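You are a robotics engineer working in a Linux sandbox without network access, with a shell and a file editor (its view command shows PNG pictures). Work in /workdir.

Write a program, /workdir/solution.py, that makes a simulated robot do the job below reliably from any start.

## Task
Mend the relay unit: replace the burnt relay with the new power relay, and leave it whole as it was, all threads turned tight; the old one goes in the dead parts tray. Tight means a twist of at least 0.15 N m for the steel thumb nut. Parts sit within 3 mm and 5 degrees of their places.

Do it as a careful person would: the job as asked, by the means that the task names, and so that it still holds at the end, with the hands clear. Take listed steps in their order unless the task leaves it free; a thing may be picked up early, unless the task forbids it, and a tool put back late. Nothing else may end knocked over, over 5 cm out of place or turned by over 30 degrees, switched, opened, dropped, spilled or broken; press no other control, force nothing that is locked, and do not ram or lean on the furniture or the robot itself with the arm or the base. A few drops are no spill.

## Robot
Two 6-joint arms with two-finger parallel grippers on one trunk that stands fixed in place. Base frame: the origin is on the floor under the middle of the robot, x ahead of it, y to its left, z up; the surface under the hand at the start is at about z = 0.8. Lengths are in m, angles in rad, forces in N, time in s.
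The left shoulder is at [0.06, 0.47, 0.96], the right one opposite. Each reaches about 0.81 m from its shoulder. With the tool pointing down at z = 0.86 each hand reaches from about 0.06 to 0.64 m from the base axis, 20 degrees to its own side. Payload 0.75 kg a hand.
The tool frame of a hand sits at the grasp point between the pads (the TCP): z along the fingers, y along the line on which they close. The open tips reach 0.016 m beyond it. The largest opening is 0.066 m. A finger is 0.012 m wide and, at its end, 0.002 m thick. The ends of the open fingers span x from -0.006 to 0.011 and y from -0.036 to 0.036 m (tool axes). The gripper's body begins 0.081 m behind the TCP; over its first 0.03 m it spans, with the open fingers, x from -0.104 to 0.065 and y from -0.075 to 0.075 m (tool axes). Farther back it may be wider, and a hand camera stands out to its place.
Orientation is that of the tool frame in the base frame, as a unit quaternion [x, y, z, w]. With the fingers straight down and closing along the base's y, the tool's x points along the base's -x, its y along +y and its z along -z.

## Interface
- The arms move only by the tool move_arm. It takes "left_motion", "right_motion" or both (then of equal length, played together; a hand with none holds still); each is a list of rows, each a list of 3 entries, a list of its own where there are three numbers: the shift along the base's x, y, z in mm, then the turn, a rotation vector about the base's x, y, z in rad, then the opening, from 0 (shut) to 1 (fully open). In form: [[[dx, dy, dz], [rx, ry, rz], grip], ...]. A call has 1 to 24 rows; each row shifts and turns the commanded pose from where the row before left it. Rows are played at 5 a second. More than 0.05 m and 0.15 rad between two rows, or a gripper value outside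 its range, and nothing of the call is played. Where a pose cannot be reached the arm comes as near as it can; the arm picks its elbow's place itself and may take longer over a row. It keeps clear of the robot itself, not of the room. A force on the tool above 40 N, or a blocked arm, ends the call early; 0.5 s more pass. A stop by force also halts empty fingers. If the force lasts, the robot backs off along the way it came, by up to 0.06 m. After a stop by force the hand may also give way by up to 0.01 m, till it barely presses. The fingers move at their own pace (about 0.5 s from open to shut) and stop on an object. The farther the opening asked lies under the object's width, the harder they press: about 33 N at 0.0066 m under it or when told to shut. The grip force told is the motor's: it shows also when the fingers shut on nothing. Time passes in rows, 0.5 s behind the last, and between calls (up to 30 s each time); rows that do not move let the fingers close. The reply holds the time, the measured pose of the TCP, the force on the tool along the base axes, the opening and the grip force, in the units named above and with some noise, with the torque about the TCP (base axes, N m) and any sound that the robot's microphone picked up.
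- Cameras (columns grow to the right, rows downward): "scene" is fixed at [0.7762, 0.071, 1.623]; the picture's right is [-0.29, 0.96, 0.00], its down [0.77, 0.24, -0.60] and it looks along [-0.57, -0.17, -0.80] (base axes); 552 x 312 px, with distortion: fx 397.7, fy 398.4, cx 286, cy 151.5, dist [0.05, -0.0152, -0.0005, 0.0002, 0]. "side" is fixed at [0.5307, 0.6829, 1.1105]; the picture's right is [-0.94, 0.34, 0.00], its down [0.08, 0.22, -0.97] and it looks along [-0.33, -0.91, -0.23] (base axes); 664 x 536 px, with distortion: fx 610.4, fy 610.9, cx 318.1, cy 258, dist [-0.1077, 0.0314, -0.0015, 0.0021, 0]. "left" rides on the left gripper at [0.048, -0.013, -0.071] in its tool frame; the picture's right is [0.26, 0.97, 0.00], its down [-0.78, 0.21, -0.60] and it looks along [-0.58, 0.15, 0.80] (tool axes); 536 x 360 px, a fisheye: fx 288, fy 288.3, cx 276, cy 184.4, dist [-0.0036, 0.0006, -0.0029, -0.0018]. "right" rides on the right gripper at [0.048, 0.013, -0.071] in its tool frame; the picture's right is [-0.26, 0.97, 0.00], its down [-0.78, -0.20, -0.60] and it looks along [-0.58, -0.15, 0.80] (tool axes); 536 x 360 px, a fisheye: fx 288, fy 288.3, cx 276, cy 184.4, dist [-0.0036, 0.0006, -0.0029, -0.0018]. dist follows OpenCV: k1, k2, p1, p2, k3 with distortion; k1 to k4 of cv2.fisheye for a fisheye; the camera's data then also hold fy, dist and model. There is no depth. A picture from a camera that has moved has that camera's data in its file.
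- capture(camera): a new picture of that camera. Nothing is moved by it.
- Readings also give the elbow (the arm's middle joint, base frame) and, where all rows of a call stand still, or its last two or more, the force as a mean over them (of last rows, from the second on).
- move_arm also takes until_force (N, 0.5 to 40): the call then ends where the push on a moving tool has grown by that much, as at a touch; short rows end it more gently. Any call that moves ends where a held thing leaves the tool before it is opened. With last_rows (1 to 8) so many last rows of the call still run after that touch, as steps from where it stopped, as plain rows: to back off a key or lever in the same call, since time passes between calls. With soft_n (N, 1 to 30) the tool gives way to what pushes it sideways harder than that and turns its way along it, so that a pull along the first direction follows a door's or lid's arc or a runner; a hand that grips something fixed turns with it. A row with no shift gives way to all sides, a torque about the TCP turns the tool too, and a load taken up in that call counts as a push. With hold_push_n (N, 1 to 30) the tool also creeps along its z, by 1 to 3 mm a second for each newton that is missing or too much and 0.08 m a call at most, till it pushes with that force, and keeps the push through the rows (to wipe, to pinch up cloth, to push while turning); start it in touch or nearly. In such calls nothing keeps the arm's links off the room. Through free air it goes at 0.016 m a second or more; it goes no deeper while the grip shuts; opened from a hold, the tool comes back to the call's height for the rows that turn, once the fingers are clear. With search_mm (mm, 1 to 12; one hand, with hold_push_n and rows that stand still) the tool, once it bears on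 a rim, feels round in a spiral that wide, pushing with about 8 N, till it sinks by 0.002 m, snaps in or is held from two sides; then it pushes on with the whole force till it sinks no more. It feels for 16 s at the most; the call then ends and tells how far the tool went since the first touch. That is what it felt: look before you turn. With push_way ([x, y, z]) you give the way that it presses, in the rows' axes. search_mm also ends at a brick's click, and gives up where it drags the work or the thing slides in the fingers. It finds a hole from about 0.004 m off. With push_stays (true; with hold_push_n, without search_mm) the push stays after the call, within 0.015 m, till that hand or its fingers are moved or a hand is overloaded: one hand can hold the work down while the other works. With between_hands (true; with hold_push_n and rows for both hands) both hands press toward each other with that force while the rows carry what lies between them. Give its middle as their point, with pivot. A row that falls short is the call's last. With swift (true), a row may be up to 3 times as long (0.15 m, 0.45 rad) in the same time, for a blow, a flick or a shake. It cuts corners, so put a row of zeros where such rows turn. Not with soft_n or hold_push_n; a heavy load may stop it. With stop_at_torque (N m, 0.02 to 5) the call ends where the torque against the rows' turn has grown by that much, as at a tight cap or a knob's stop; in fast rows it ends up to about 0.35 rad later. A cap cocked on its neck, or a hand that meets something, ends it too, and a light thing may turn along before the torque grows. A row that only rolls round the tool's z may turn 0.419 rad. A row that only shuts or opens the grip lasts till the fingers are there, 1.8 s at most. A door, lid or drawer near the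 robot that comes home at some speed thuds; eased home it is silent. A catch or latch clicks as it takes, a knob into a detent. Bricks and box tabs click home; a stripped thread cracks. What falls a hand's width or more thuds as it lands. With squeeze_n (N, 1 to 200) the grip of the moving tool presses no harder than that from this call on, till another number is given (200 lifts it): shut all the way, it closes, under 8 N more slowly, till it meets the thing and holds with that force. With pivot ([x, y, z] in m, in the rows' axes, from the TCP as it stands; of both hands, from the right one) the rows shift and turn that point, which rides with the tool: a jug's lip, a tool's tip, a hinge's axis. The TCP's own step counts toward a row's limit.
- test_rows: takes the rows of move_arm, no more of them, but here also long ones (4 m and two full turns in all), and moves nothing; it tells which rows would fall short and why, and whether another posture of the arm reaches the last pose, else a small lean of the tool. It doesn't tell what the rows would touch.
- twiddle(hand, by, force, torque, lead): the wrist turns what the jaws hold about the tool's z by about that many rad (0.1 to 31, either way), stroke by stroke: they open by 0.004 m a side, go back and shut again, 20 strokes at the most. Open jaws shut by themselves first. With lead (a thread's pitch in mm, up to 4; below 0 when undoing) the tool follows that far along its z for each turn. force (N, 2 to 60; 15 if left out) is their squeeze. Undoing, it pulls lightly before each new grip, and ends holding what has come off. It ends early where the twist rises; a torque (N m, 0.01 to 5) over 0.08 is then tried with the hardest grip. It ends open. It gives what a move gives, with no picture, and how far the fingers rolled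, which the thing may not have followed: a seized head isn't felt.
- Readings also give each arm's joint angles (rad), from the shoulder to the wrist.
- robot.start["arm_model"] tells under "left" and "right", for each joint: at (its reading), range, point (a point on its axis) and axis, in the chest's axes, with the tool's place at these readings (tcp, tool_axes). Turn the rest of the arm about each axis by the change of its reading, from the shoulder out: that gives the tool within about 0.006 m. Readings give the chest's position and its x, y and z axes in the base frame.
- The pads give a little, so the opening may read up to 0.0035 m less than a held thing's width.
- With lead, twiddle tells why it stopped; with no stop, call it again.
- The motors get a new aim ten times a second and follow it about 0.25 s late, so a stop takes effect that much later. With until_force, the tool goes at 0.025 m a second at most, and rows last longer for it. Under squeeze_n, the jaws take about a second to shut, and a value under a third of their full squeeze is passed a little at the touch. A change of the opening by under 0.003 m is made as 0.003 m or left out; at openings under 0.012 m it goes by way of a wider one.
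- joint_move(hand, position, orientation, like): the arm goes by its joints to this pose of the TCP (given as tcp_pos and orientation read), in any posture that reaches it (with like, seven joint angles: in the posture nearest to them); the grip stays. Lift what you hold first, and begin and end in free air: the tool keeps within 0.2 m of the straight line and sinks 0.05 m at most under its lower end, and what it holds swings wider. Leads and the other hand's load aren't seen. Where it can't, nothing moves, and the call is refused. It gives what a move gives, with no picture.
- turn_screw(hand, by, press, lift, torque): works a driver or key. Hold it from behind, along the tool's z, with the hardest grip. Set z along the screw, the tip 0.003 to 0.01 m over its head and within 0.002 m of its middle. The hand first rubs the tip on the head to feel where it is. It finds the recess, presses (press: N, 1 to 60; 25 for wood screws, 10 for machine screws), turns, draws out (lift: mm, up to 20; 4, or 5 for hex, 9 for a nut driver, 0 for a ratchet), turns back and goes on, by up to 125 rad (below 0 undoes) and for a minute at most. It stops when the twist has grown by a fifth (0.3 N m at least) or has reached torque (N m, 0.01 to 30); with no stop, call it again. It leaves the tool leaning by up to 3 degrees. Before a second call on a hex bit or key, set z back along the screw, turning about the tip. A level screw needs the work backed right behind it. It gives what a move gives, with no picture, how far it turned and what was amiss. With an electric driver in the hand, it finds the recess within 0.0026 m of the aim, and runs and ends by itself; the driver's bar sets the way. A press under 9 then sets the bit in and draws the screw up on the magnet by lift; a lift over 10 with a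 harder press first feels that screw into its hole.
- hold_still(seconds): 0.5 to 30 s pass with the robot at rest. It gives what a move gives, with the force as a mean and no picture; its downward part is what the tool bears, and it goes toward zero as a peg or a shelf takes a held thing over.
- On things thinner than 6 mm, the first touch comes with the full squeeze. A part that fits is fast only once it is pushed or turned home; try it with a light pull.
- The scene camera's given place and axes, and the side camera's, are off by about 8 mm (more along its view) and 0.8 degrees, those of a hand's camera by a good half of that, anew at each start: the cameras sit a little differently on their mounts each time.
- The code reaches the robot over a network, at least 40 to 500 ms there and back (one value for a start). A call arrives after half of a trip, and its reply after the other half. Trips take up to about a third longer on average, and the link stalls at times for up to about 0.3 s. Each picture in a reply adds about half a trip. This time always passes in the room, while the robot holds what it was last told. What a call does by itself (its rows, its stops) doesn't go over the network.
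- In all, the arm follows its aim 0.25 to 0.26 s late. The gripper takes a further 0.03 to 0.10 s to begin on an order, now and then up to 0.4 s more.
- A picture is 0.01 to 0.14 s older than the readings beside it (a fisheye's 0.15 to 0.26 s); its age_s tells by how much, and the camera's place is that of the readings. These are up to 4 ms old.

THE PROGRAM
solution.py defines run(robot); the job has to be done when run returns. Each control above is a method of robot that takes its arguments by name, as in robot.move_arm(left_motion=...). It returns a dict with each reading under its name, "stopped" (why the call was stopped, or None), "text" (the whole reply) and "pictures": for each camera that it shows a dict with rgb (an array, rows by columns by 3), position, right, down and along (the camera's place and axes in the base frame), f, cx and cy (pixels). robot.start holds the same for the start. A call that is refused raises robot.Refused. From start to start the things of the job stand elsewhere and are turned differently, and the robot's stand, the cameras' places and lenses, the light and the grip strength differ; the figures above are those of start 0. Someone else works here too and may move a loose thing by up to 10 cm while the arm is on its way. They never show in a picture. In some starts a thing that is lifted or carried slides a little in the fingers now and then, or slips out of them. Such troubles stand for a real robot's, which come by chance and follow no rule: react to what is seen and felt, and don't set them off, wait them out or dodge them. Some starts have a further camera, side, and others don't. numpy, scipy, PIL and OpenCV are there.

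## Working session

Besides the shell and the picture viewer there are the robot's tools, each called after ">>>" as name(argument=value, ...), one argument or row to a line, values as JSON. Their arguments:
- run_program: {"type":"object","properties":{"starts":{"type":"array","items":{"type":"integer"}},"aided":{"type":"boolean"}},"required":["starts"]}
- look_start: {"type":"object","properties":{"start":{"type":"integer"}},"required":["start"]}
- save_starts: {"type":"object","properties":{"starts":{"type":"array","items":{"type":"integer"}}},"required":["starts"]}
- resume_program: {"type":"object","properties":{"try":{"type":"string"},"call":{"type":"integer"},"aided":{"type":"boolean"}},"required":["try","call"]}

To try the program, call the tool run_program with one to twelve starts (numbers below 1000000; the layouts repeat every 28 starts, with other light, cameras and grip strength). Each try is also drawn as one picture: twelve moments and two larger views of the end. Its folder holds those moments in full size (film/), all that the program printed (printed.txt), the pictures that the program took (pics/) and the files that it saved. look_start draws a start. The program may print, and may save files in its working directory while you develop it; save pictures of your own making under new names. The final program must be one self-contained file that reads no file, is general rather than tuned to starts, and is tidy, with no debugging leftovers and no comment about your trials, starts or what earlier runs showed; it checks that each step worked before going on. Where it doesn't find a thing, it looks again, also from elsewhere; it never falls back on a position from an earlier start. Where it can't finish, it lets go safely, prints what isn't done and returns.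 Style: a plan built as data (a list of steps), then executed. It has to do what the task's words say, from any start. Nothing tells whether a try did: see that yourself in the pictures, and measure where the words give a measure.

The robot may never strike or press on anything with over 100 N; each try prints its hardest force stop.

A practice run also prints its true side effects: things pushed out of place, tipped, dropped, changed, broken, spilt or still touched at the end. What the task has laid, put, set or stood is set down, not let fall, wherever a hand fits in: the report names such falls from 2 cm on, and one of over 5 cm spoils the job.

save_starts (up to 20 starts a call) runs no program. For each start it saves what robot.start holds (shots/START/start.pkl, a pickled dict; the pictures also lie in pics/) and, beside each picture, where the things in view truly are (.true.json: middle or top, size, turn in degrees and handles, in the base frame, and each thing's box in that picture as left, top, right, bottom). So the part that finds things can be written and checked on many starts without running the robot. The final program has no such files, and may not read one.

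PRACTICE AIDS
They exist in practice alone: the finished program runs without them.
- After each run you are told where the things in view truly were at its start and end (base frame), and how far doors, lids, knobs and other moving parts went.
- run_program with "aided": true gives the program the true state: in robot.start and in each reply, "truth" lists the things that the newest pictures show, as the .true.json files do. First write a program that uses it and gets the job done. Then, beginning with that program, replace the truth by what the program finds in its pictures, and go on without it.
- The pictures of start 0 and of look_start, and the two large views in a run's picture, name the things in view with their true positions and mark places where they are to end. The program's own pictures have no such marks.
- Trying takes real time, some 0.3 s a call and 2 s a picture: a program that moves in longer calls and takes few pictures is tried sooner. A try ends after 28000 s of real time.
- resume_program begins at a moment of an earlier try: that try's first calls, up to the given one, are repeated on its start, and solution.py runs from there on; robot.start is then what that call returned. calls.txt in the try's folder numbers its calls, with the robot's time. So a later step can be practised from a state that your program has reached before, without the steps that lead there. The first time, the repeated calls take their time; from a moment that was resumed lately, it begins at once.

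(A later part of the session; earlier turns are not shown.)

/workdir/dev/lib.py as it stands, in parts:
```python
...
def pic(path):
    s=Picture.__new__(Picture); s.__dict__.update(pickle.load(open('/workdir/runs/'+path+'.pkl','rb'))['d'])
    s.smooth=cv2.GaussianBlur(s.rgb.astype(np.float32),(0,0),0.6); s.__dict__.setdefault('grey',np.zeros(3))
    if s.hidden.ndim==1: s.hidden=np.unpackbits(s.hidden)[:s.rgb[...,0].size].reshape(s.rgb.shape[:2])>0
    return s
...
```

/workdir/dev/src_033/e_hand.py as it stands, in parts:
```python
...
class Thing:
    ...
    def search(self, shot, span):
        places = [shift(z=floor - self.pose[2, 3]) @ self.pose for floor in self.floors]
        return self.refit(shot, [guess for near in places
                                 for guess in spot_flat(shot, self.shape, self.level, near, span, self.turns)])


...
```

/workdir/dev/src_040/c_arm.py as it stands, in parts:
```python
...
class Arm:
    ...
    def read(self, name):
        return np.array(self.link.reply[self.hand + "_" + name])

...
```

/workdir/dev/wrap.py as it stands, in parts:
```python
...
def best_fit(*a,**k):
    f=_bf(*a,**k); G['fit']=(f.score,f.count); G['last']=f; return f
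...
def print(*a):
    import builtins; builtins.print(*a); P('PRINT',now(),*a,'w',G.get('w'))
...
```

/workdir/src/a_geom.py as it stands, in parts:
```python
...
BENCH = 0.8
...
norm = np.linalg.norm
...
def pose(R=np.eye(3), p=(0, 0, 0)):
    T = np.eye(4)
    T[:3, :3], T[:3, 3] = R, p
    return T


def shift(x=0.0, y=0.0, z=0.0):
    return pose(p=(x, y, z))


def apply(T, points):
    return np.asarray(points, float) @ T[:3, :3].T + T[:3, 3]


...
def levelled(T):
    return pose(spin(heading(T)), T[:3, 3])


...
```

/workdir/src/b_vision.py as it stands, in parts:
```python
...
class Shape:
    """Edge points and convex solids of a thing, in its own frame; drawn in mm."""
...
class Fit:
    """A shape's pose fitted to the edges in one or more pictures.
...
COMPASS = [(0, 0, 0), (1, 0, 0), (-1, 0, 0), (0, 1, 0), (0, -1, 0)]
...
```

View /workdir/v/a.png

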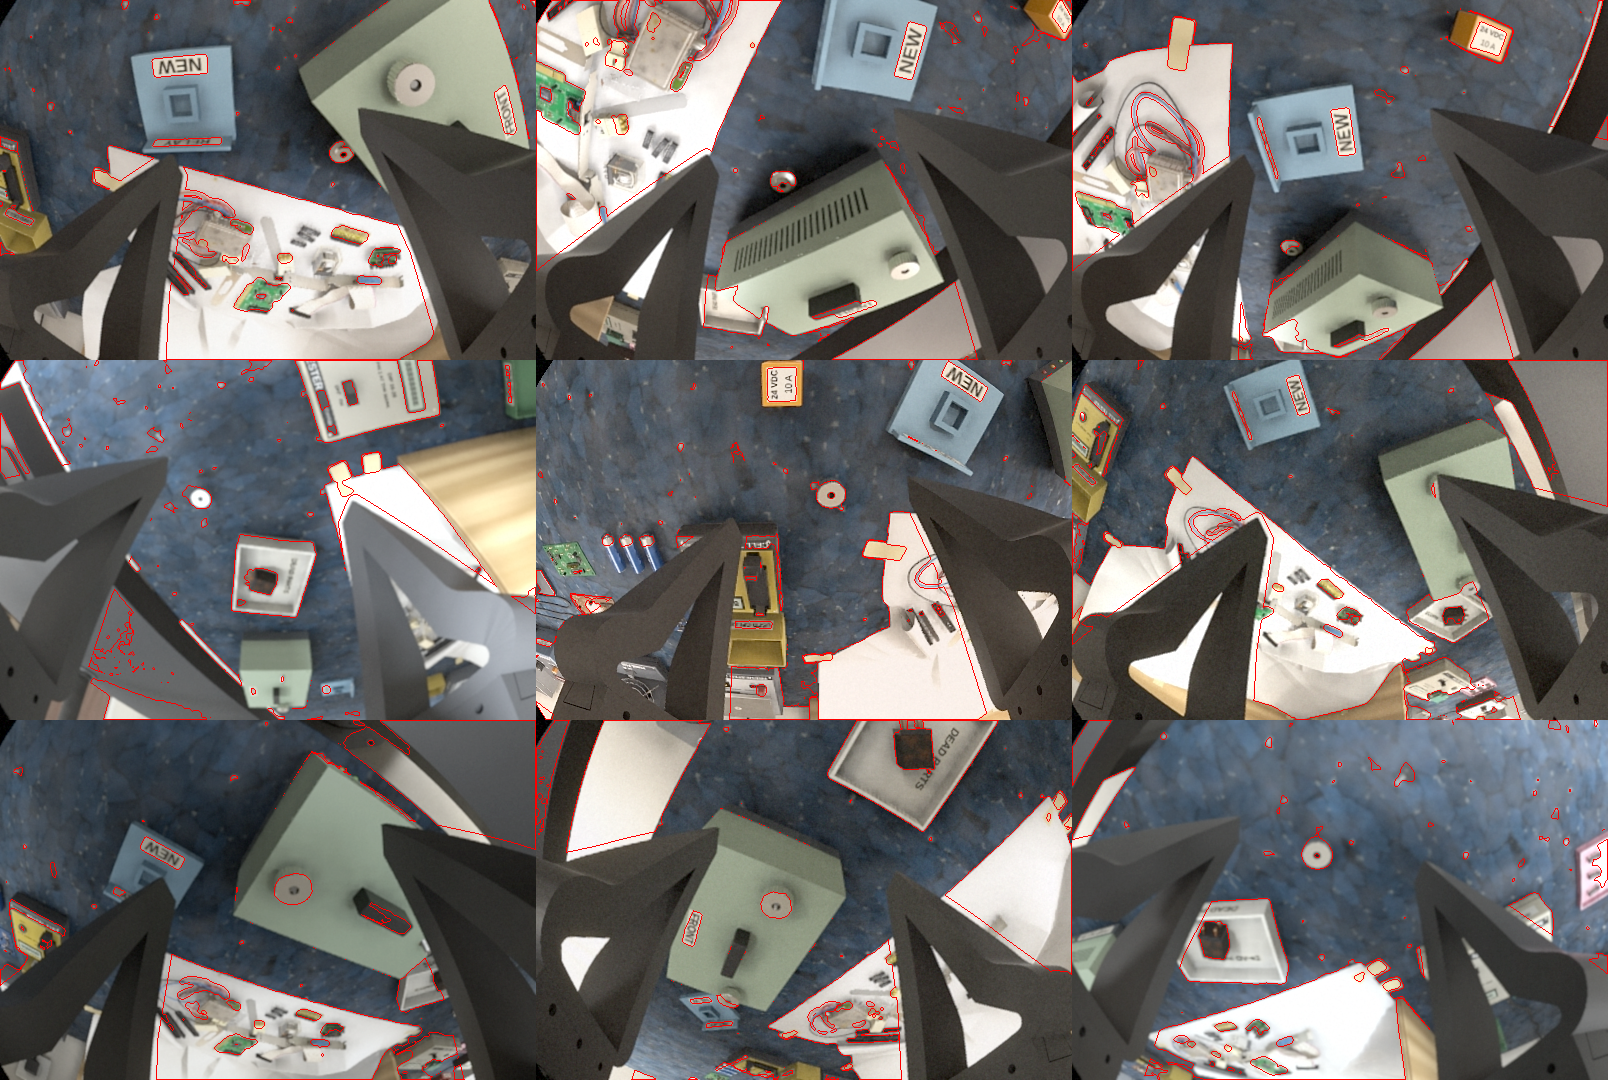

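```bash
cd /workdir && cat > dev/t_refit.py <<'E'
exec(open('/workdir/dev/lib.py').read())
import re
from multiprocessing import Pool
def one(a):
    run,k=a
    s=pic('%s/p%s'%(run,k))
    if not hasattr(s,'shape') or getattr(s,'guess',None) is None: return None
    sh=Shape(); sh.points,sh.ways,sh.solids=s.shape
    g=levelled(s.guess); r=pose(g[:3,:3],[*g[:2,3],BENCH]); sp=[0.006,0.006,0.003,0.007,0.007,0.05]
    V=[(s,s.pose)]
    fs=[Fit(sh,V,g,sp,(12,8,5,3,2,2)),Fit(sh,V,r,sp,(12,8,5,3,2,2)),Fit(sh,V,r,sp,(5,4,3,2,2)),Fit(sh,V,g,sp,(5,4,3,2,2))]
    top=lambda f:apply(f.pose,[0,0,0.085])
    b=max(fs,key=lambda f:f.score)
    return run,k,[(f.score,f.count,norm(top(f)-top(b))*1000,(f.pose[2,3]-BENCH)*1000) for f in fs]
jobs=[]
for f in sorted(glob.glob('/workdir/runs/043*/log.txt')):
    for l in open(f):
        m=re.search(r'see p(\d+) relay unit',l)
        if m: jobs.append((f.split('/')[3],m.group(1)))
with Pool(8) as p: R=[r for r in p.map(one,jobs) if r]
print(len(R))
for run,k,v in R:
    if max(x[2] for x in v)>1.0 or min(x[0] for x in v)<0.7: print(run,k,'  '.join('%.2f/%d d%.1f z%.1f'%x for x in v))
E
nproc; time python3 dev/t_refit.py
```

```text
2
339
043_start1 056 0.93/201 d0.0 z0.3  0.93/201 d0.0 z0.3  0.26/58 d7.4 z-5.1  0.28/63 d7.8 z-5.5
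043_start10 056 0.91/201 d0.0 z0.2  0.91/201 d0.0 z0.2  0.45/108 d2.4 z-1.2  0.45/108 d2.4 z-1.1
043_start12 056 0.89/236 d0.0 z0.2  0.89/236 d0.0 z0.2  0.84/218 d0.2 z0.4  0.67/173 d1.4 z1.0
043_start12 084 0.92/130 d1.5 z0.6  0.92/130 d1.4 z0.6  1.00/140 d0.0 z-0.1  1.00/140 d0.0 z-0.1
043_start12 085 0.93/129 d1.7 z0.8  0.93/129 d1.7 z0.8  0.98/138 d0.0 z-0.1  0.98/138 d0.0 z-0.1
043_start13 055 0.93/254 d0.0 z0.5  0.93/254 d0.0 z0.5  0.47/122 d6.0 z-3.7  0.47/123 d6.0 z-3.7
043_start13 143 0.07/13 d0.1 z-0.2  0.08/14 d0.0 z-0.1  0.06/10 d0.8 z0.3  0.06/10 d0.8 z0.3
043_start17 067 0.95/218 d0.0 z0.3  0.95/218 d0.0 z0.3  0.36/82 d7.3 z-3.6  0.36/82 d7.2 z-3.4
043_start2 045 0.86/138 d0.0 z-0.3  0.86/138 d0.0 z-0.3  0.73/117 d1.0 z0.1  0.73/117 d1.0 z0.1
043_start2 056 0.97/197 d0.0 z0.4  0.97/197 d0.0 z0.4  0.48/93 d4.9 z-2.8  0.48/98 d6.6 z-4.6
043_start22 056 0.92/228 d0.0 z0.2  0.92/228 d0.0 z0.2  0.29/76 d10.9 z-7.8  0.30/78 d11.2 z-8.1
043_start5 092 0.76/136 d3.3 z2.5  0.76/136 d3.3 z2.5  0.98/176 d0.0 z-0.4  0.98/176 d0.0 z-0.4
043_start5 098 0.80/179 d3.0 z2.4  0.80/179 d3.0 z2.4  0.85/191 d0.0 z-0.2  0.85/191 d0.0 z-0.2
043_start5 099 0.72/165 d7.3 z6.1  0.89/209 d0.0 z-0.2  0.90/210 d0.0 z-0.2  0.66/152 d3.5 z3.0
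043_start5 103 0.71/165 d0.0 z8.1  0.70/165 d0.2 z8.0  0.61/143 d4.5 z4.3  0.70/165 d0.2 z8.0
043_start5 104 0.73/163 d0.0 z6.5  0.70/158 d0.6 z6.1  0.47/107 d5.8 z1.2  0.71/159 d0.6 z6.1
043_start5 105 0.72/164 d0.2 z7.1  0.72/164 d0.1 z7.1  0.61/142 d3.6 z3.9  0.73/168 d0.0 z7.0
043_start5 109 0.70/162 d0.1 z8.3  0.71/165 d0.0 z8.2  0.38/92 d8.6 z-0.1  0.71/165 d0.0 z8.3
043_start5 110 0.74/166 d0.0 z5.9  0.73/163 d0.6 z5.5  0.43/99 d6.5 z-0.0  0.62/138 d4.8 z9.4
043_start5 111 0.73/165 d0.0 z7.4  0.72/164 d0.0 z7.4  0.66/151 d6.1 z2.3  0.71/162 d0.1 z7.5
043_start7 068 0.97/257 d0.0 z0.4  0.97/257 d0.0 z0.4  0.61/177 d2.8 z-1.2  0.61/177 d2.8 z-1.2
real	0m20.774s
user	0m40.552s
sys	0m0.278s
```

```bash
cd /workdir && python3 - <<'E'
s=open('dev/t_refit.py').read()
s=s.replace("fs=[Fit(sh,V,g,sp,(12,8,5,3,2,2)),Fit(sh,V,r,sp,(12,8,5,3,2,2)),Fit(sh,V,r,sp,(5,4,3,2,2)),Fit(sh,V,g,sp,(5,4,3,2,2))]",
"fs=[Fit(sh,V,r,sp,(12,8,5,3,2,2)),best_fit(sh,V,[r@shift(*np.multiply(c,0.003)) for c in COMPASS],sp,(6,4,3,2,2)),best_fit(sh,V,[r@shift(*np.multiply(c,0.004)) for c in COMPASS],sp,(8,5,3,2,2)),Fit(sh,V,r,[0.006,0.006,0.0001,0.001,0.001,0.05],(12,8,5,3,2,2))]")
s=s.replace("if max(x[2] for x in v)>1.0 or min(x[0] for x in v)<0.7","if max(x[2] for x in v[:3])>1.0 or min(x[0] for x in v[:3])<0.7")
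open('dev/t_refit.py','w').write(s)
E
time python3 dev/t_refit.py
```

```text
339
043_start1 086 0.82/97 d1.5 z0.1  0.91/110 d0.0 z-1.1  0.91/110 d0.0 z-1.1  0.82/98 d1.5 z0.1
043_start1 087 0.79/93 d1.7 z0.3  0.88/105 d0.0 z-1.0  0.88/105 d0.1 z-1.1  0.80/95 d1.6 z0.2
043_start12 084 0.92/130 d1.4 z0.6  1.00/140 d0.0 z-0.1  1.00/140 d0.0 z-0.1  0.99/140 d0.1 z-0.1
043_start12 085 0.93/129 d1.7 z0.8  0.98/138 d0.0 z-0.1  0.98/138 d0.0 z-0.1  0.98/138 d0.1 z-0.0
043_start13 143 0.08/14 d3.5 z-0.1  0.09/17 d0.0 z1.6  0.10/18 d0.0 z1.6  0.08/14 d3.3 z-0.0
043_start5 092 0.76/136 d3.3 z2.5  0.98/176 d0.0 z-0.4  0.98/176 d0.0 z-0.4  0.98/176 d0.3 z-0.2
043_start5 093 0.81/138 d1.1 z0.6  0.92/157 d0.1 z-0.0  0.92/156 d0.1 z-0.0  0.93/158 d0.0 z0.0
043_start5 098 0.80/179 d2.9 z2.4  0.85/191 d0.1 z-0.2  0.85/191 d0.1 z-0.2  0.87/194 d0.0 z-0.1
043_start5 103 0.70/165 d9.7 z8.0  0.90/214 d0.0 z-0.1  0.90/214 d0.0 z-0.1  0.89/213 d0.1 z0.0
043_start5 104 0.70/158 d7.7 z6.1  0.90/205 d0.0 z-0.1  0.90/205 d0.0 z-0.1  0.45/104 d6.6 z-0.0
043_start5 105 0.72/164 d8.6 z7.1  0.91/213 d0.0 z-0.3  0.91/213 d0.0 z-0.3  0.91/212 d0.2 z-0.1
043_start5 109 0.71/165 d10.2 z8.2  0.92/220 d0.0 z-0.3  0.92/220 d0.0 z-0.3  0.43/103 d8.4 z-0.0
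043_start5 110 0.73/163 d7.0 z5.5  0.91/207 d0.0 z-0.3  0.91/208 d0.0 z-0.3  0.42/97 d6.1 z0.0
043_start5 111 0.72/164 d9.2 z7.4  0.94/218 d0.0 z-0.3  0.94/218 d0.0 z-0.3  0.94/216 d0.2 z-0.1
real	0m57.686s
user	1m53.180s
sys	0m0.605s
```

```bash
cd /workdir && for s in 1 2 8 10 12 27; do echo "== $s"; awk '/^STEP 13 /,0' runs/043_start$s/log.txt | grep -E "stroke .*(True|0.45|0.50)|proud" | cut -c1-120; done
```

```text
== 1
   stroke 0.0 5.50 True turned 5.40 err [-0.0 1.5 -3.9] #797 t1089
   stroke 0.0 0.50 True turned 0.36 err [0.2 0.5 -4.0] #806 t1102
   stroke 0.0 0.50 True turned 0.34 err [-0.5 2.0 -2.7] #816 t1115
   stroke 0.0 0.45 False turned 0.44 err [-2.9 -1.8 0.6] #824 t1125
   stroke 0.0 0.45 False turned 0.44 err [-1.3 -2.2 -0.8] #832 t1135
  proud p081 thumb nut [0.4 0.4 -0.7] 0.66/58 T[445 -146 892 y-65.0 t0]
   stroke 0.0 5.50 True turned 0.12 err [1.0 0.5 -2.7] #990 t1341
   stroke 0.0 0.50 True turned 0.28 err [-2.9 4.2 -2.5] #999 t1353
   stroke 0.0 0.50 True turned 0.31 err [-3.1 4.0 -2.8] #1008 t1364
   stroke 0.0 0.45 False turned 0.43 err [-0.1 1.2 1.4] #1014 t1372
   stroke 0.0 0.45 False turned 0.46 err [-1.4 3.1 2.0] #1020 t1380
  proud p090 thumb nut [-0.1 0.0 1.1] 0.52/45 T[395 -13 892 y-86.0 t0]
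== 2
   stroke 0.0 5.50 True turned 5.41 err [1.0 1.1 -4.0] #780 t1056
   stroke 0.0 0.50 True turned 0.03 err [1.3 0.1 -3.5] #791 t1069
   stroke 0.0 0.50 False turned 0.52 err [0.0 -1.4 -1.0] #799 t1080
   stroke 0.0 0.50 False turned 0.51 err [3.2 1.1 -0.7] #805 t1090
   stroke 0.0 0.50 True turned 0.02 err [1.1 0.7 -0.3] #812 t1097
   stroke 0.0 0.45 False turned 0.46 err [-0.3 -0.2 -1.4] #817 t1104
   stroke 0.0 0.45 False turned 0.45 err [-1.2 0.8 -0.8] #824 t1113
  proud p082 thumb nut [0.6 0.1 -1.8] 0.74/64 T[413 -183 892 y-77.0 t0]
   stroke 0.0 5.50 True turned 5.32 err [0.5 0.3 -5.6] #941 t1273
   stroke 0.0 0.50 True turned 0.29 err [1.5 0.7 -5.1] #952 t1287
   stroke 0.0 0.50 False turned 0.52 err [-2.5 -2.3 1.1] #961 t1300
   stroke 0.0 0.50 True turned 0.30 err [1.1 1.3 -2.8] #970 t1311
   stroke 0.0 0.45 False turned 0.44 err [-1.4 -1.9 -0.5] #979 t1322
   stroke 0.0 0.45 False turned 0.44 err [-1.7 -2.8 0.1] #985 t1330
  proud p092 thumb nut [0.2 -0.0 -0.3] 0.81/71 T[402 -43 892 y-84.0 t0]
== 8
   stroke 0.0 5.50 True turned 5.26 err [1.1 0.4 -3.1] #890 t1185
   stroke 0.0 0.50 True turned 0.22 err [2.5 0.8 -3.4] #900 t1198
   stroke 0.0 0.50 True turned 0.25 err [-0.5 0.1 -0.4] #909 t1208
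   stroke 0.0 0.45 False turned 0.44 err [-1.6 -1.6 0.2] #918 t1219
   stroke 0.0 0.45 False turned 0.45 err [-2.3 -1.4 -0.3] #924 t1227
  proud p100 thumb nut [0.5 0.1 -1.0] 0.59/51 T[403 -161 892 y-88.0 t0]
   stroke 0.0 5.50 True turned 0.49 err [-1.1 1.2 -3.4] #1105 t1448
   stroke 0.0 0.50 True turned 0.08 err [-2.6 0.6 -3.1] #1120 t1464
   stroke 0.0 0.50 True turned 0.07 err [-1.4 0.2 -3.2] #1128 t1471
   stroke 0.0 0.45 False turned 0.45 err [-1.2 1.3 -1.4] #1142 t1487
   stroke 0.0 0.45 False turned 0.45 err [-0.5 1.8 4.5] #1150 t1496
  proud p111 thumb nut [0.3 0.0 -0.5] 0.58/51 T[438 -25 892 y-101.0 t0]
== 10
   stroke 0.0 5.50 True turned 5.38 err [-0.1 1.4 -3.4] #1007 t1523
   stroke 0.0 0.50 True turned 0.28 err [1.1 0.6 -3.4] #1016 t1537
   stroke 0.0 0.50 True turned 0.35 err [-0.1 1.7 -3.5] #1024 t1548
   stroke 0.0 0.45 False turned 0.42 err [0.9 1.7 1.4] #1030 t1558
   stroke 0.0 0.45 False turned 0.44 err [0.7 1.5 1.2] #1037 t1569
  proud p107 thumb nut [0.2 0.4 -0.8] 0.64/56 T[469 -92 892 y-62.0 t0]
   stroke 0.0 5.50 True turned 2.61 err [-0.7 -0.3 -3.1] #1173 t1776
   stroke 0.0 0.50 True turned 0.28 err [-0.7 0.7 0.6] #1180 t1786
   stroke 0.0 0.50 True turned 0.28 err [0.7 -0.3 0.5] #1190 t1799
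   stroke 0.0 0.45 False turned 0.44 err [0.6 -0.2 2.0] #1197 t1809
   stroke 0.0 0.45 False turned 0.43 err [-0.1 -1.2 -0.4] #1203 t1818
  proud p115 thumb nut [0.7 -0.5 -2.0] 0.85/75 T[420 39 892 y153.0 t0]
== 12
   stroke 0.0 5.50 True turned 5.32 err [1.3 0.8 -3.7] #801 t1065
   stroke 0.0 0.50 True turned 0.41 err [1.7 0.6 -3.7] #808 t1076
   stroke 0.0 0.50 False turned 0.52 err [-2.5 -1.2 -1.0] #815 t1088
   stroke 0.0 0.50 True turned 0.35 err [-1.9 -2.1 -2.1] #826 t1102
   stroke 0.0 0.45 False turned 0.44 err [1.4 0.9 -0.0] #832 t1110
   stroke 0.0 0.45 False turned 0.44 err [1.6 -0.0 0.3] #836 t1116
  proud p079 thumb nut [0.1 0.1 -0.3] 0.73/65 T[362 -135 892 y-91.0 t0]
   stroke 0.0 5.50 True turned 0.64 err [0.5 -0.7 -2.9] #994 t1319
   stroke 0.0 0.50 True turned 0.21 err [1.1 0.6 -3.4] #1001 t1328
   stroke 0.0 0.50 True turned 0.27 err [-1.3 0.5 -0.2] #1009 t1338
   stroke 0.0 0.45 False turned 0.45 err [0.1 0.7 1.5] #1021 t1352
   stroke 0.0 0.45 False turned 0.44 err [0.6 2.2 1.7] #1035 t1368
  proud p090 thumb nut [0.7 -0.5 -0.9] 0.85/75 T[393 2 892 y-97.0 t0]
== 27
   stroke 0.0 5.50 True turned 5.18 err [0.1 1.1 -3.3] #923 t1324
   stroke 0.0 0.50 True turned 0.20 err [1.6 -0.4 -3.3] #931 t1335
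   stroke 0.0 0.50 True turned 0.23 err [0.0 0.7 -2.8] #941 t1347
   stroke 0.0 0.45 False turned 0.46 err [-1.3 -0.3 0.3] #948 t1357
   stroke 0.0 0.45 False turned 0.45 err [-0.1 0.6 0.7] #955 t1366
  proud p098 thumb nut [0.2 -0.1 -0.6] 0.67/58 T[394 -70 892 y-86.0 t0]
   stroke 0.0 5.50 True turned 5.28 err [-0.8 -0.7 -3.1] #1080 t1545
   stroke 0.0 0.50 True turned 0.21 err [0.4 -2.1 -3.2] #1089 t1557
   stroke 0.0 0.50 True turned 0.28 err [0.9 -0.9 -3.1] #1096 t1567
   stroke 0.0 0.45 False turned 0.44 err [-1.8 -0.2 1.6] #1106 t1579
   stroke 0.0 0.45 False turned 0.44 err [-1.7 -0.5 -2.9] #1111 t1587
  proud p107 thumb nut [0.3 -0.4 -1.3] 0.81/71 T[436 63 892 y-90.0 t0]
```

```bash
cd /workdir && for s in 1 2 8 10 12 27 13 22 5; do echo -n "== $s: "; awk '/^STEP/{s=$2} /see p.* relay unit/{ if (s!=p) {match($0,/at \[[^]]*\] [-0-9.]*/); printf "%s:%s  ", s, substr($0,RSTART+3,RLENGTH-3); p=s} }' runs/043_start$s/log.txt | sed 's/ [78][09][0-9]\.[0-9]\]/]/g'; echo; done; ls runs/043_start1; cat runs/043_start1/printed.txt; grep -n -i "nut" runs/043_start1/*.txt | grep -v "^runs/043_start1/log" | head
```

```text
== 1: 4:[419.7 -86.3] -72.5  5:[418.7 -86.0] -72.4  6:[419.0 -86.8] -72.4  7:[418.9 -87.0] -72.4  8:[418.8 -87.0] -72.3  10:[415.3 -90.5] -70.9  11:[414.7 -90.1] -70.9  12:[416.0 -89.1] -71.0  13:[414.6 -90.2] -71.1  14:[414.7 -90.7] -71.4  15:[414.6 -90.7] -71.5  
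== 2: 4:[401.8 -112.6] -87.3  5:[401.5 -112.4] -87.1  6:[402.3 -112.4] -87.2  7:[401.8 -112.9] -87.1  8:[401.6 -112.5] -87.1  10:[398.3 -115.4] -85.6  11:[397.7 -115.5] -85.5  12:[398.0 -114.7] -85.5  13:[397.9 -114.6] -85.6  14:[397.9 -114.8] -85.7  15:[397.6 -115.0] -85.6  
== 8: 4:[403.3 -94.3] -106.3  5:[401.5 -96.3] -106.5  6:[401.4 -96.6] -106.6  7:[401.3 -97.6] -106.7  8:[401.4 -97.4] -106.7  10:[399.7 -97.8] -105.8  11:[399.7 -97.3] -105.9  12:[400.0 -97.1] -105.5  13:[400.4 -97.3] -105.7  14:[401.2 -95.7] -105.6  15:[401.0 -95.7] -105.5  
== 10: 4:[439.1 -26.6] -69.3  5:[438.1 -27.0] -69.3  6:[439.9 -26.4] -69.4  7:[439.6 -26.8] -69.4  8:[439.7 -26.6] -69.4  10:[437.8 -28.8] -68.9  11:[437.9 -28.0] -68.0  12:[437.3 -29.1] -68.7  13:[437.3 -29.5] -68.9  14:[437.8 -29.3] -69.4  15:[438.0 -29.4] -69.2  
== 12: 4:[366.9 -61.5] -104.5  5:[366.0 -59.9] -104.1  6:[365.5 -59.8] -104.3  7:[365.3 -60.6] -104.2  8:[365.3 -60.4] -104.2  10:[362.5 -62.6] -102.7  11:[362.0 -61.4] -102.7  12:[362.8 -61.4] -102.5  13:[362.7 -61.6] -102.6  14:[363.0 -62.9] -102.5  15:[362.7 -62.2] -102.6  
== 27: 4:[404.4 3.1] -107.9  5:[404.6 2.1] -108.0  6:[406.0 2.3] -108.0  7:[405.3 2.7] -108.0  8:[405.6 2.5] -108.0  10:[404.0 1.5] -107.0  11:[404.0 2.1] -106.9  12:[403.6 1.6] -107.1  13:[403.8 1.4] -107.1  14:[403.5 2.4] -107.2  15:[404.1 2.1] -106.9  
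== 13: 4:[370.9 -104.5] -79.8  5:[369.3 -105.3] -79.7  6:[369.6 -104.9] -80.2  7:[369.4 -105.3] -80.1  8:[369.4 -105.2] -80.0  10:[365.9 -108.5] -78.4  11:[365.5 -108.7] -78.4  12:[364.7 -109.5] -78.4  13:[364.4 -109.6] -78.4  14:[365.2 -109.5] -79.5  15:[365.1 -109.3] -79.5  
== 22: 4:[445.8 -71.3] -76.2  5:[444.4 -70.9] -76.2  6:[445.3 -71.7] -76.9  7:[444.7 -71.9] -76.7  8:[444.5 -72.0] -76.8  10:[440.5 -75.7] -75.2  11:[440.8 -75.7] -75.3  12:[439.5 -75.6] -75.1  13:[439.2 -76.0] -75.4  14:[439.6 -76.6] -76.0  15:[439.3 -76.6] -76.1  
== 5: 4:[276.6 -21.7] -89.8  5:[276.8 -22.6] -89.8  6:[277.8 -21.7] -89.8  7:[277.0 -21.9] -89.7  8:[277.2 -21.6] -89.7  10:[274.6 -24.1] -88.0  11:[274.5 -23.8] -87.8  12:[271.8 -25.3] -88.1  13:[274.3 -25.3] -88.1  
c00.pkl
c01.pkl
c02.pkl
c03.pkl
c04.pkl
c05.pkl
c06.pkl
c07.pkl
c08.pkl
c09.pkl
c10.pkl
c11.pkl
c12.pkl
c13.pkl
c14.pkl
c15.pkl
c16.pkl
c17.pkl
calls.txt
film
film.png
log.txt
p013.pkl
p014.pkl
p015.pkl
p016.pkl
p017.pkl
p018.pkl
p019.pkl
p020.pkl
p021.pkl
p022.pkl
p023.pkl
p024.pkl
p025.pkl
p026.pkl
p027.pkl
p028.pkl
p029.pkl
p030.pkl
p031.pkl
p032.pkl
p033.pkl
p034.pkl
p035.pkl
p036.pkl
p037.pkl
p038.pkl
p039.pkl
p040.pkl
p041.pkl
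p042.pkl
p043.pkl
p044.pkl
p045.pkl
p046.pkl
p047.pkl
p048.pkl
p049.pkl
p050.pkl
p051.pkl
p052.pkl
p053.pkl
p054.pkl
p055.pkl
p056.pkl
p057.pkl
p058.pkl
p059.pkl
p060.pkl
p061.pkl
p062.pkl
p063.pkl
p064.pkl
p065.pkl
p066.pkl
p067.pkl
p068.pkl
p069.pkl
p070.pkl
p071.pkl
p072.pkl
p073.pkl
p074.pkl
p075.pkl
p076.pkl
p077.pkl
p078.pkl
p079.pkl
p080.pkl
p081.pkl
p082.pkl
p083.pkl
p084.pkl
p085.pkl
p086.pkl
p087.pkl
p088.pkl
p089.pkl
p090.pkl
pics
printed.txt
solution.py
Done #1027 t1390
```

```bash
cd /workdir && grep -ln "stop_at_torque\|twiddle" dev/*.py; for r in 023 024 025 026 027; do echo "=== $r"; tail -32 runs/${r}_start15/log.txt | cut -c1-175 | grep -v "^\[" ; done | tail -110
```

```text
dev/e11.py
dev/e12.py
dev/e15.py
dev/e16.py
dev/e17.py
dev/e4.py
=== 023
20 [ 321.39 -185.1   901.37] 2.941 [0.06 0.24 0.31] [-0.8 -1.8  6.1] 0.0218 []
21 [ 321.4  -185.1   901.38] 2.998 [0.04 0.06 0.25] [-4.1 -2.8  4.8] 0.0218 []
0 [ 321.41 -185.1   901.38] 2.955 [ 0.02 -0.23 -0.13] [-5.3 -4.6  1.6] 0.0218 []
1 [ 321.42 -185.1   901.39] 2.904 [ 0.04  0.36 -0.17] [-3.4 -2.3  3.7] 0.0218 []
2 [ 321.52 -185.    901.4 ] 2.84 [-0.01 -0.18 -0.1 ] [-5.2 -3.2  2.5] 0.0218 []
3 [ 321.5  -185.    901.48] 2.787 [ 0.15 -0.05 -0.19] [-5.2 -2.7  1.7] 0.0218 []
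4 [ 321.71 -184.9   901.58] 2.717 [-0.02 -0.2  -0.14] [-5.4 -3.6  2.4] 0.0218 []
5 [ 321.7  -184.9   901.48] 2.653 [-0.05 -0.29 -0.11] [-3.1 -1.3  4.6] 0.0218 []
6 [ 321.62 -184.9   901.6 ] 2.597 [-0.04 -0.27 -0.12] [-5.4 -3.8  3.9] 0.0218 []
7 [ 321.61 -184.9   901.59] 2.532 [ 0.   -0.28 -0.07] [-5.5 -3.9  3.9] 0.0218 []
8 [ 321.62 -184.9   901.5 ] 2.48 [-0.23  0.14 -0.14] [-0.5  1.7  7.2] 0.0218 []
9 [ 321.51 -184.9   901.58] 2.414 [-0.01 -0.22 -0.1 ] [-3.5 -0.9  4.2] 0.0218 []
10 [ 321.51 -184.9   901.58] 2.36 [ 0.05  0.26 -0.13] [-1.5  1.3  5.5] 0.0218 []
11 [ 321.41 -184.8   901.59] 2.297 [ 0.06 -0.27 -0.07] [-5.5 -2.9  3.6] 0.0218 []
12 [ 321.4  -184.8   901.58] 2.238 [ 0.04 -0.24 -0.11] [-6.2 -4.3  2.5] 0.0218 []
13 [ 321.41 -184.9   901.58] 2.178 [-0.22  0.17 -0.14] [-0.3  1.7  7.7] 0.0218 []
14 [ 321.31 -184.9   901.59] 2.114 [ 0.01 -0.19 -0.07] [-3.  -1.8  1.9] 0.0218 []
15 [ 321.3  -184.9   901.58] 2.056 [-0.18  0.16 -0.1 ] [0.5 2.1 6. ] 0.0218 []
16 [ 321.21 -184.91  901.59] 1.995 [-0.03 -0.09 -0.08] [-1.8 -2.   4.5] 0.0218 []
17 [ 321.2  -184.9   901.58] 1.941 [ 0.14  0.09 -0.08] [-1.   0.8  4.2] 0.0218 []
18 [ 321.21 -184.9   901.59] 1.876 [ 0.   -0.04 -0.09] [-3.4 -1.4  4.6] 0.0218 []
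19 [ 321.   -184.8   901.78] 1.813 [-0.02 -0.12 -0.08] [-4.5 -4.1  3.6] 0.0218 []
20 [ 321.   -184.8   901.68] 1.758 [-0.23  0.18 -0.13] [-1.6  0.   6.9] 0.0218 []
21 [ 321.   -184.8   901.68] 1.693 [-0.24  0.17 -0.11] [-1.3  0.1  6.6] 0.0218 []
=== 024
2 [ 2.08 -0.46  0.04] -91 [0.39 0.39 0.29] [-3.6 -5.1 -0.3] 0.0218 [] [125.0, -100.0]
3 [ 2.9  -1.95 -0.06] -82 [0.3  0.25 0.21] [ 1.5 -0.5  3.8] 0.0221 [] [125.0, -100.0]
4 [ 3.1  -3.34  0.01] -74 [0.29 0.27 0.23] [-1.8 -3.1  1.6] 0.0218 [] [125.0, -100.0]
5 [ 3.3  -4.94 -0.02] -66 [0.05 0.09 0.07] [-1.2 -4.   5.7] 0.0211 [] [125.0, -100.0]
6 [ 2.98 -6.43 -0.08] -58 [0.11 0.13 0.11] [-4.  -9.1  4.1] 0.0202 [] [125.0, -100.0]
7 [ 2.07 -8.02  0.08] -50 [0.29 0.24 0.25] [-5.  -7.7  6.2] 0.0192 [] [125.0, -100.0]
8 [ 0.97 -9.92 -0.15] -42 [0.31 0.15 0.12] [-4.6 -8.6  7.5] 0.0182 [] [125.0, -100.0]
9 [ -0.95 -10.9   -0.2 ] -34 [0.25 0.17 0.14] [ -6.8 -11.6  10. ] 0.016 [] [125.0, -100.0]
10 [  0.17 -14.88  -0.57] -26 [-0.07 -0.05 -0.03] [-0.1  0.5 -0.4] 0.0 [] [127.0, -98.0]
11 [ -0.5  -14.78  -0.54] -19 [0.12 0.09 0.11] [0.1 0.1 1.8] 0.0 [] [127.0, -98.0]
12 [ -1.47 -14.28  -0.62] -11 [0.15 0.08 0.1 ] [-1.1  0.1  0.7] 0.0 [] [127.0, -98.0]
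13 [ -2.55 -14.37  -0.7 ] -4 [0.11 0.19 0.14] [0.8 0.1 3.9] 0.0 [] [127.0, -98.0]
14 [ -3.72 -14.26  -0.49] 4 [0.15 0.15 0.12] [-2.7 -0.4  3.7] 0.0 [] [127.0, -98.0]
15 [ -4.78 -13.76  -0.56] 12 [0.16 0.12 0.09] [-3.4 -1.1  3.4] 0.0 [] [127.0, -98.0]
16 [ -5.86 -13.66  -0.83] 19 [0.16 0.17 0.17] [-2.   0.   6.2] 0.0 [] [127.0, -98.0]
17 [ -6.72 -13.17  -0.59] 27 [0.16 0.12 0.12] [-3.  -0.4  6.3] 0.0 [] [127.0, -98.0]
18 [ -7.5  -12.57  -0.77] 35 [0.17 0.09 0.11] [-3.4  0.1  5.7] 0.0 [] [127.0, -98.0]
19 [ -8.16 -11.79  -0.5 ] 43 [0.12 0.1  0.07] [-3.7  0.2  6.1] 0.0 [] [127.0, -98.0]
20 [ -8.73 -10.8   -0.66] 51 [0.08 0.08 0.1 ] [-3.8  0.5  5.8] 0.0 [] [127.0, -98.0]
21 [ -9.01 -10.02  -0.92] 59 [0.11 0.05 0.06] [-4.6  0.5  4.8] 0.0 [] [127.0, -98.0]
0 [ -7.92 -11.22  -0.74] 51 [0.02 0.07 0.06] [-5.3 -1.1  4.3] 0.0 [] [127.0, -98.0]
1 [ -7.42 -12.62  -0.86] 43 [-0.09 -0.02  0.02] [-6.9 -2.   2.1] 0.0 [] [127.0, -98.0]
2 [ -5.95 -13.6   -0.81] 35 [-0.07 -0.03 -0.04] [-4.1 -1.   4. ] 0.0 [] [127.0, -98.0]
3 [ -3.57 -15.5   -0.24] 28 [-0.06 -0.04 -0.04] [-6.3 -5.4  1.6] 0.0 [] [127.0, -98.0]
4 [ -2.49 -15.98  -0.18] 20 [-0.07 -0.05 -0.04] [-6.2 -5.3 -0.2] 0.0 [] [127.0, -98.0]
5 [ -1.21 -16.59  -0.3 ] 12 [-0.1  -0.07 -0.09] [-5.  -5.2  0.5] 0.0 [] [127.0, -98.0]
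6 [ -0.04 -16.68  -0.13] 5 [-0.13 -0.06 -0.06] [-2.7 -4.2  2.5] 0.0 [] [127.0, -98.0]
7 [  0.81 -17.18  -0.48] -3 [-0.03 -0.08 -0.09] [-4.  -3.9 -0.8] 0.0 [] [127.0, -98.0]
8 [  1.21 -16.78  -0.28] -11 [-0.12 -0.09 -0.1 ] [-4.  -3.9 -0.4] 0.0 [] [127.0, -98.0]
9 [  0.86 -16.68  -0.41] -18 [-0.11 -0.09 -0.07] [-2.8 -2.5  0.1] 0.0 [] [127.0, -98.0]
10 [  1.43 -16.48  -0.14] -26 [-0.1  -0.1  -0.09] [-3.5 -3.6  0.5] 0.0 [] [127.0, -98.0]
11 [  1.07 -15.49   0.14] -34 [-0.13 -0.1  -0.14] [-0.8 -0.7  0.7] 0.0 [] [127.0, -98.0]
=== 025
0.5 0.05 0.15 [-1.51  0.5  -0.9 ] 6.5 -0.07 -0.29 [ 0.6  1.4 -0.4] 0.0218 ['stopped in row 4 (right hand): the torqu'] [126.0, -100.0]
0.5 0.05 0.25 [-3.72  2.59  0.23] 28.2 -0.11 0.25 [0.5 3.6 0.4] 0.0211 [] [126.0, -100.0]
0.5 0.05 0.35 [-2.52  2.22 -0.8 ] 29.3 -0.02 0.19 [-5.  -4.7  0. ] 0.0218 [] [125.0, -100.0]
0.5 0.05 0.5 [-2.3   1.93  0.51] 28.7 0.02 0.12 [-5.6 -5.5  1.3] 0.0218 [] [125.0, -100.0]
0.5 0.15 0.5 [-2.35  2.01  0.17] 28.4 -0.11 0.21 [2.1 5.4 0.2] 0.0218 [] [125.0, -100.0]
0.5 0.3 0.5 [-2.97  2.09  1.19] 28.0 -0.09 0.2 [2.2 5.  0.7] 0.0214 [] [125.0, -100.0]
-0.3 0.03 0.1 [-0.17  0.02  0.21] -0.7 -0.09 0.15 [-0.4  0.   1.2] 0.0221 ['stopped in row 3 (right hand): the torqu'] [125.0, -100.0]
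-0.3 0.03 0.15 [-2.57 -1.37  0.18] -17.2 -0.1 -0.28 [0.5 3.2 1.9] 0.0218 [] [126.0, -100.0]
-0.3 0.03 0.2 [-0.49  0.33  0.09] -1.5 0.06 0.15 [-1.8 -2.1 -0.4] 0.0221 ['stopped in row 3 (right hand): the torqu'] [126.0, -100.0]
-0.3 0.03 0.3 [-2.29 -1.16  0.26] -17.1 -0.05 -0.24 [1.4 4.3 2. ] 0.0218 [] [127.0, -100.0]
-0.3 0.03 0.1 [0.47 0.11 0.38] -0.9 0.11 0.26 [-2.1 -2.1  0.5] 0.0224 ['stopped in row 3 (right hand): the torqu'] [128.0, -100.0]
=== 026
-0.3 0.03 0.2 [1.2  0.21 2.68] -17.2 -0.01 -0.07 [-4.4 -4.5 -0.1] 0.0221 [] [-100.0, -27.0, -100.0]
-0.3 0.03 0.2 [-0.71 -0.72 -0.95] -17.4 -0.06 -0.08 [ 1.4  1.7 -0.9] 0.0224 [] [-100.0, -10.0, -100.0]
0.5 0.05 0.1 [ 0.76 -0.12  0.26] 29.2 0.1 0.09 [-3.5 -3.8  0.6] 0.0224 [] [-100.0, -38.0, -100.0]
0.5 0.05 0.13 [ 2.54 -1.32  0.13] 29.0 0.06 0.11 [-4.5 -6.9  0.3] 0.0224 [] [-100.0, -64.0, -100.0]
0.5 0.05 0.16 [-0.18  0.27 -0.25] 29.3 0.01 0.14 [ 5.7  5.1 -0.2] 0.0224 [] [-100.0, -92.0, -100.0]
0.5 0.05 0.18 [-2.6   1.96 -0.05] 29.1 0.11 0.25 [7.1 6.6 0.3] 0.0218 [] [-100.0, -113.0, -100.0]
0.5 0.05 0.2 [-1.28  0.3  -0.2 ] 14.6 0.05 -0.22 [-2.8 -1.4 -0.1] 0.0218 ['stopped in row 7 (ri'] [-100.0, -122.0, -100.0]
0.5 0.05 0.22 [-2.48  1.57  0.55] 29.4 0.09 0.18 [2.9 2.9 0.4] 0.0218 [] [-100.0, -124.0, -100.0]
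0.5 0.05 0.22 [-3.17  1.15  0.58] 18.9 -0.03 -0.27 [ 1.1  1.2 -0.1] 0.0218 ['stopped in row 8 (ri'] [-100.0, -124.0, -100.0]
-0.3 0.03 0.3 [1.92 0.13 0.75] -17.0 0.06 -0.24 [-0.9 -0.4  1.6] 0.0221 [] [-100.0, -115.0, -100.0]
-0.3 0.03 0.3 [ 0.12 -0.81 -0.03] -17.2 -0.05 -0.12 [0.5 1.6 0.2] 0.0224 [] [-100.0, -98.0, -100.0]
=== 027
0 [ 0.64 -0.31 -0.2 ] [ 3.3  2.3 -0.1] 0.0224 [] [([0.321, -0.183, 0.893], -140.0, 0), ([0.322, -0.112, 0.849], -100.0, 0)]
1 [ 0.39 -0.53  4.41] [ 2.5  2.6 -0.9] 0.0221 [] [([0.321, -0.184, 0.894], -170.0, 0), ([0.322, -0.113, 0.849], -100.0, 0)]
2 [ 0.79 -0.44  3.8 ] [ 5.6  5.4 -2.8] 0.0221 [] [([0.321, -0.184, 0.895], 161.0, 0), ([0.322, -0.113, 0.849], -100.0, 0)]
3 [ 0.47 -0.44  3.99] [ 5.   5.4 -1.8] 0.0221 [] [([0.321, -0.184, 0.896], 131.0, 0), ([0.322, -0.113, 0.849], -100.0, 0)]
4 [ 0.36 -0.34  3.89] [ 4.4  5.3 -1.2] 0.0221 [] [([0.321, -0.184, 0.897], 101.0, 0), ([0.321, -0.113, 0.849], -100.0, 0)]
5 [ 0.64 -0.61  6.09] [ 3.7  5.1 -3.4] 0.0221 [] [([0.321, -0.184, 0.898], 71.0, 0), ([0.321, -0.113, 0.849], -100.0, 0)]
6 [-1.14 -1.62  7.24] [2.6 2.9 0.3] 0.0221 [] [([0.32, -0.185, 0.899], 37.0, 17), ([0.321, -0.113, 0.849], -100.0, 0)]
7 [ 0.42 -0.35  6.52] [-4.7 -4.5 -0.2] 0.0218 [] [([0.32, -0.184, 0.9], 8.0, 7), ([0.321, -0.113, 0.849], -100.0, 0)]
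8 [-0.43 -1.17  7.29] [-0.8  1.7 -1. ] 0.0224 [] [([0.32, -0.184, 0.899], -31.0, 13), ([0.321, -0.113, 0.849], -100.0, 0)]
0 [ 0.28 -0.16  4.98] [3.5 2.4 0.3] 0.0224 2.67 [] [([0.321, -0.184, 0.898], 22.0, 0), ([0.321, -0.113, 0.849], -100.0, 0)]
1 [0.78 0.27 4.81] [2.9 1.8 1.3] 0.0221 2.789 [] [([0.321, -0.184, 0.897], 75.0, 0), ([0.321, -0.113, 0.849], -100.0, 0)]
2 [ 0.07 -0.86  3.88] [ 1.7 -1.1  1.5] 0.0221 2.805 [] [([0.321, -0.184, 0.896], 107.0, 0), ([0.321, -0.113, 0.849], -100.0, 0)]
3 [ 0.18 -0.87  2.78] [-1.9 -4.2  0.8] 0.0221 2.808 [] [([0.321, -0.184, 0.895], 138.0, 0), ([0.321, -0.113, 0.849], -100.0, 0)]
4 [ 0.33 -0.13  2.34] [0.1 1.3 0.4] 0.0221 2.793 [] [([0.321, -0.184, 0.894], 167.0, 0), ([0.321, -0.113, 0.849], -100.0, 0)]
5 [ 0.54 -0.17  0.82] [ 0.5 -2.1  1.5] 0.0221 2.822 [] [([0.321, -0.184, 0.893], -164.0, 0), ([0.321, -0.113, 0.849], -100.0, 0)]
6 [ 0.26 -0.56 -0.57] [-1.1 -0.4 -0.4] 0.023 1.632 ['stopped in row 12 (r'] [([0.321, -0.184, 0.892], -66.0, 0), ([0.321, -0.113, 0.849], -100.0, 0)]
7 [ 1.97 -0.72  0.06] [1.9 2.7 0.3] 0.0227 -2.47 ['stopped in row 3 (ri'] [([0.321, -0.184, 0.892], -77.0, 0), ([0.321, -0.113, 0.849], -100.0, 0)]
8 [ 0.39 -0.5  -0.76] [-1.5 -1.4 -0.2] 0.0224 -2.648 ['stopped in row 2 (ri'] [([0.321, -0.184, 0.892], -64.0, 0), ([0.321, -0.113, 0.849], -100.0, 0)]
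9 [ 1.48 -0.55  1.27] [0.4 2.  0.5] 0.0221 -2.548 ['stopped in row 3 (ri'] [([0.321, -0.184, 0.892], -69.0, 0), ([0.321, -0.113, 0.849], -100.0, 0)]
```

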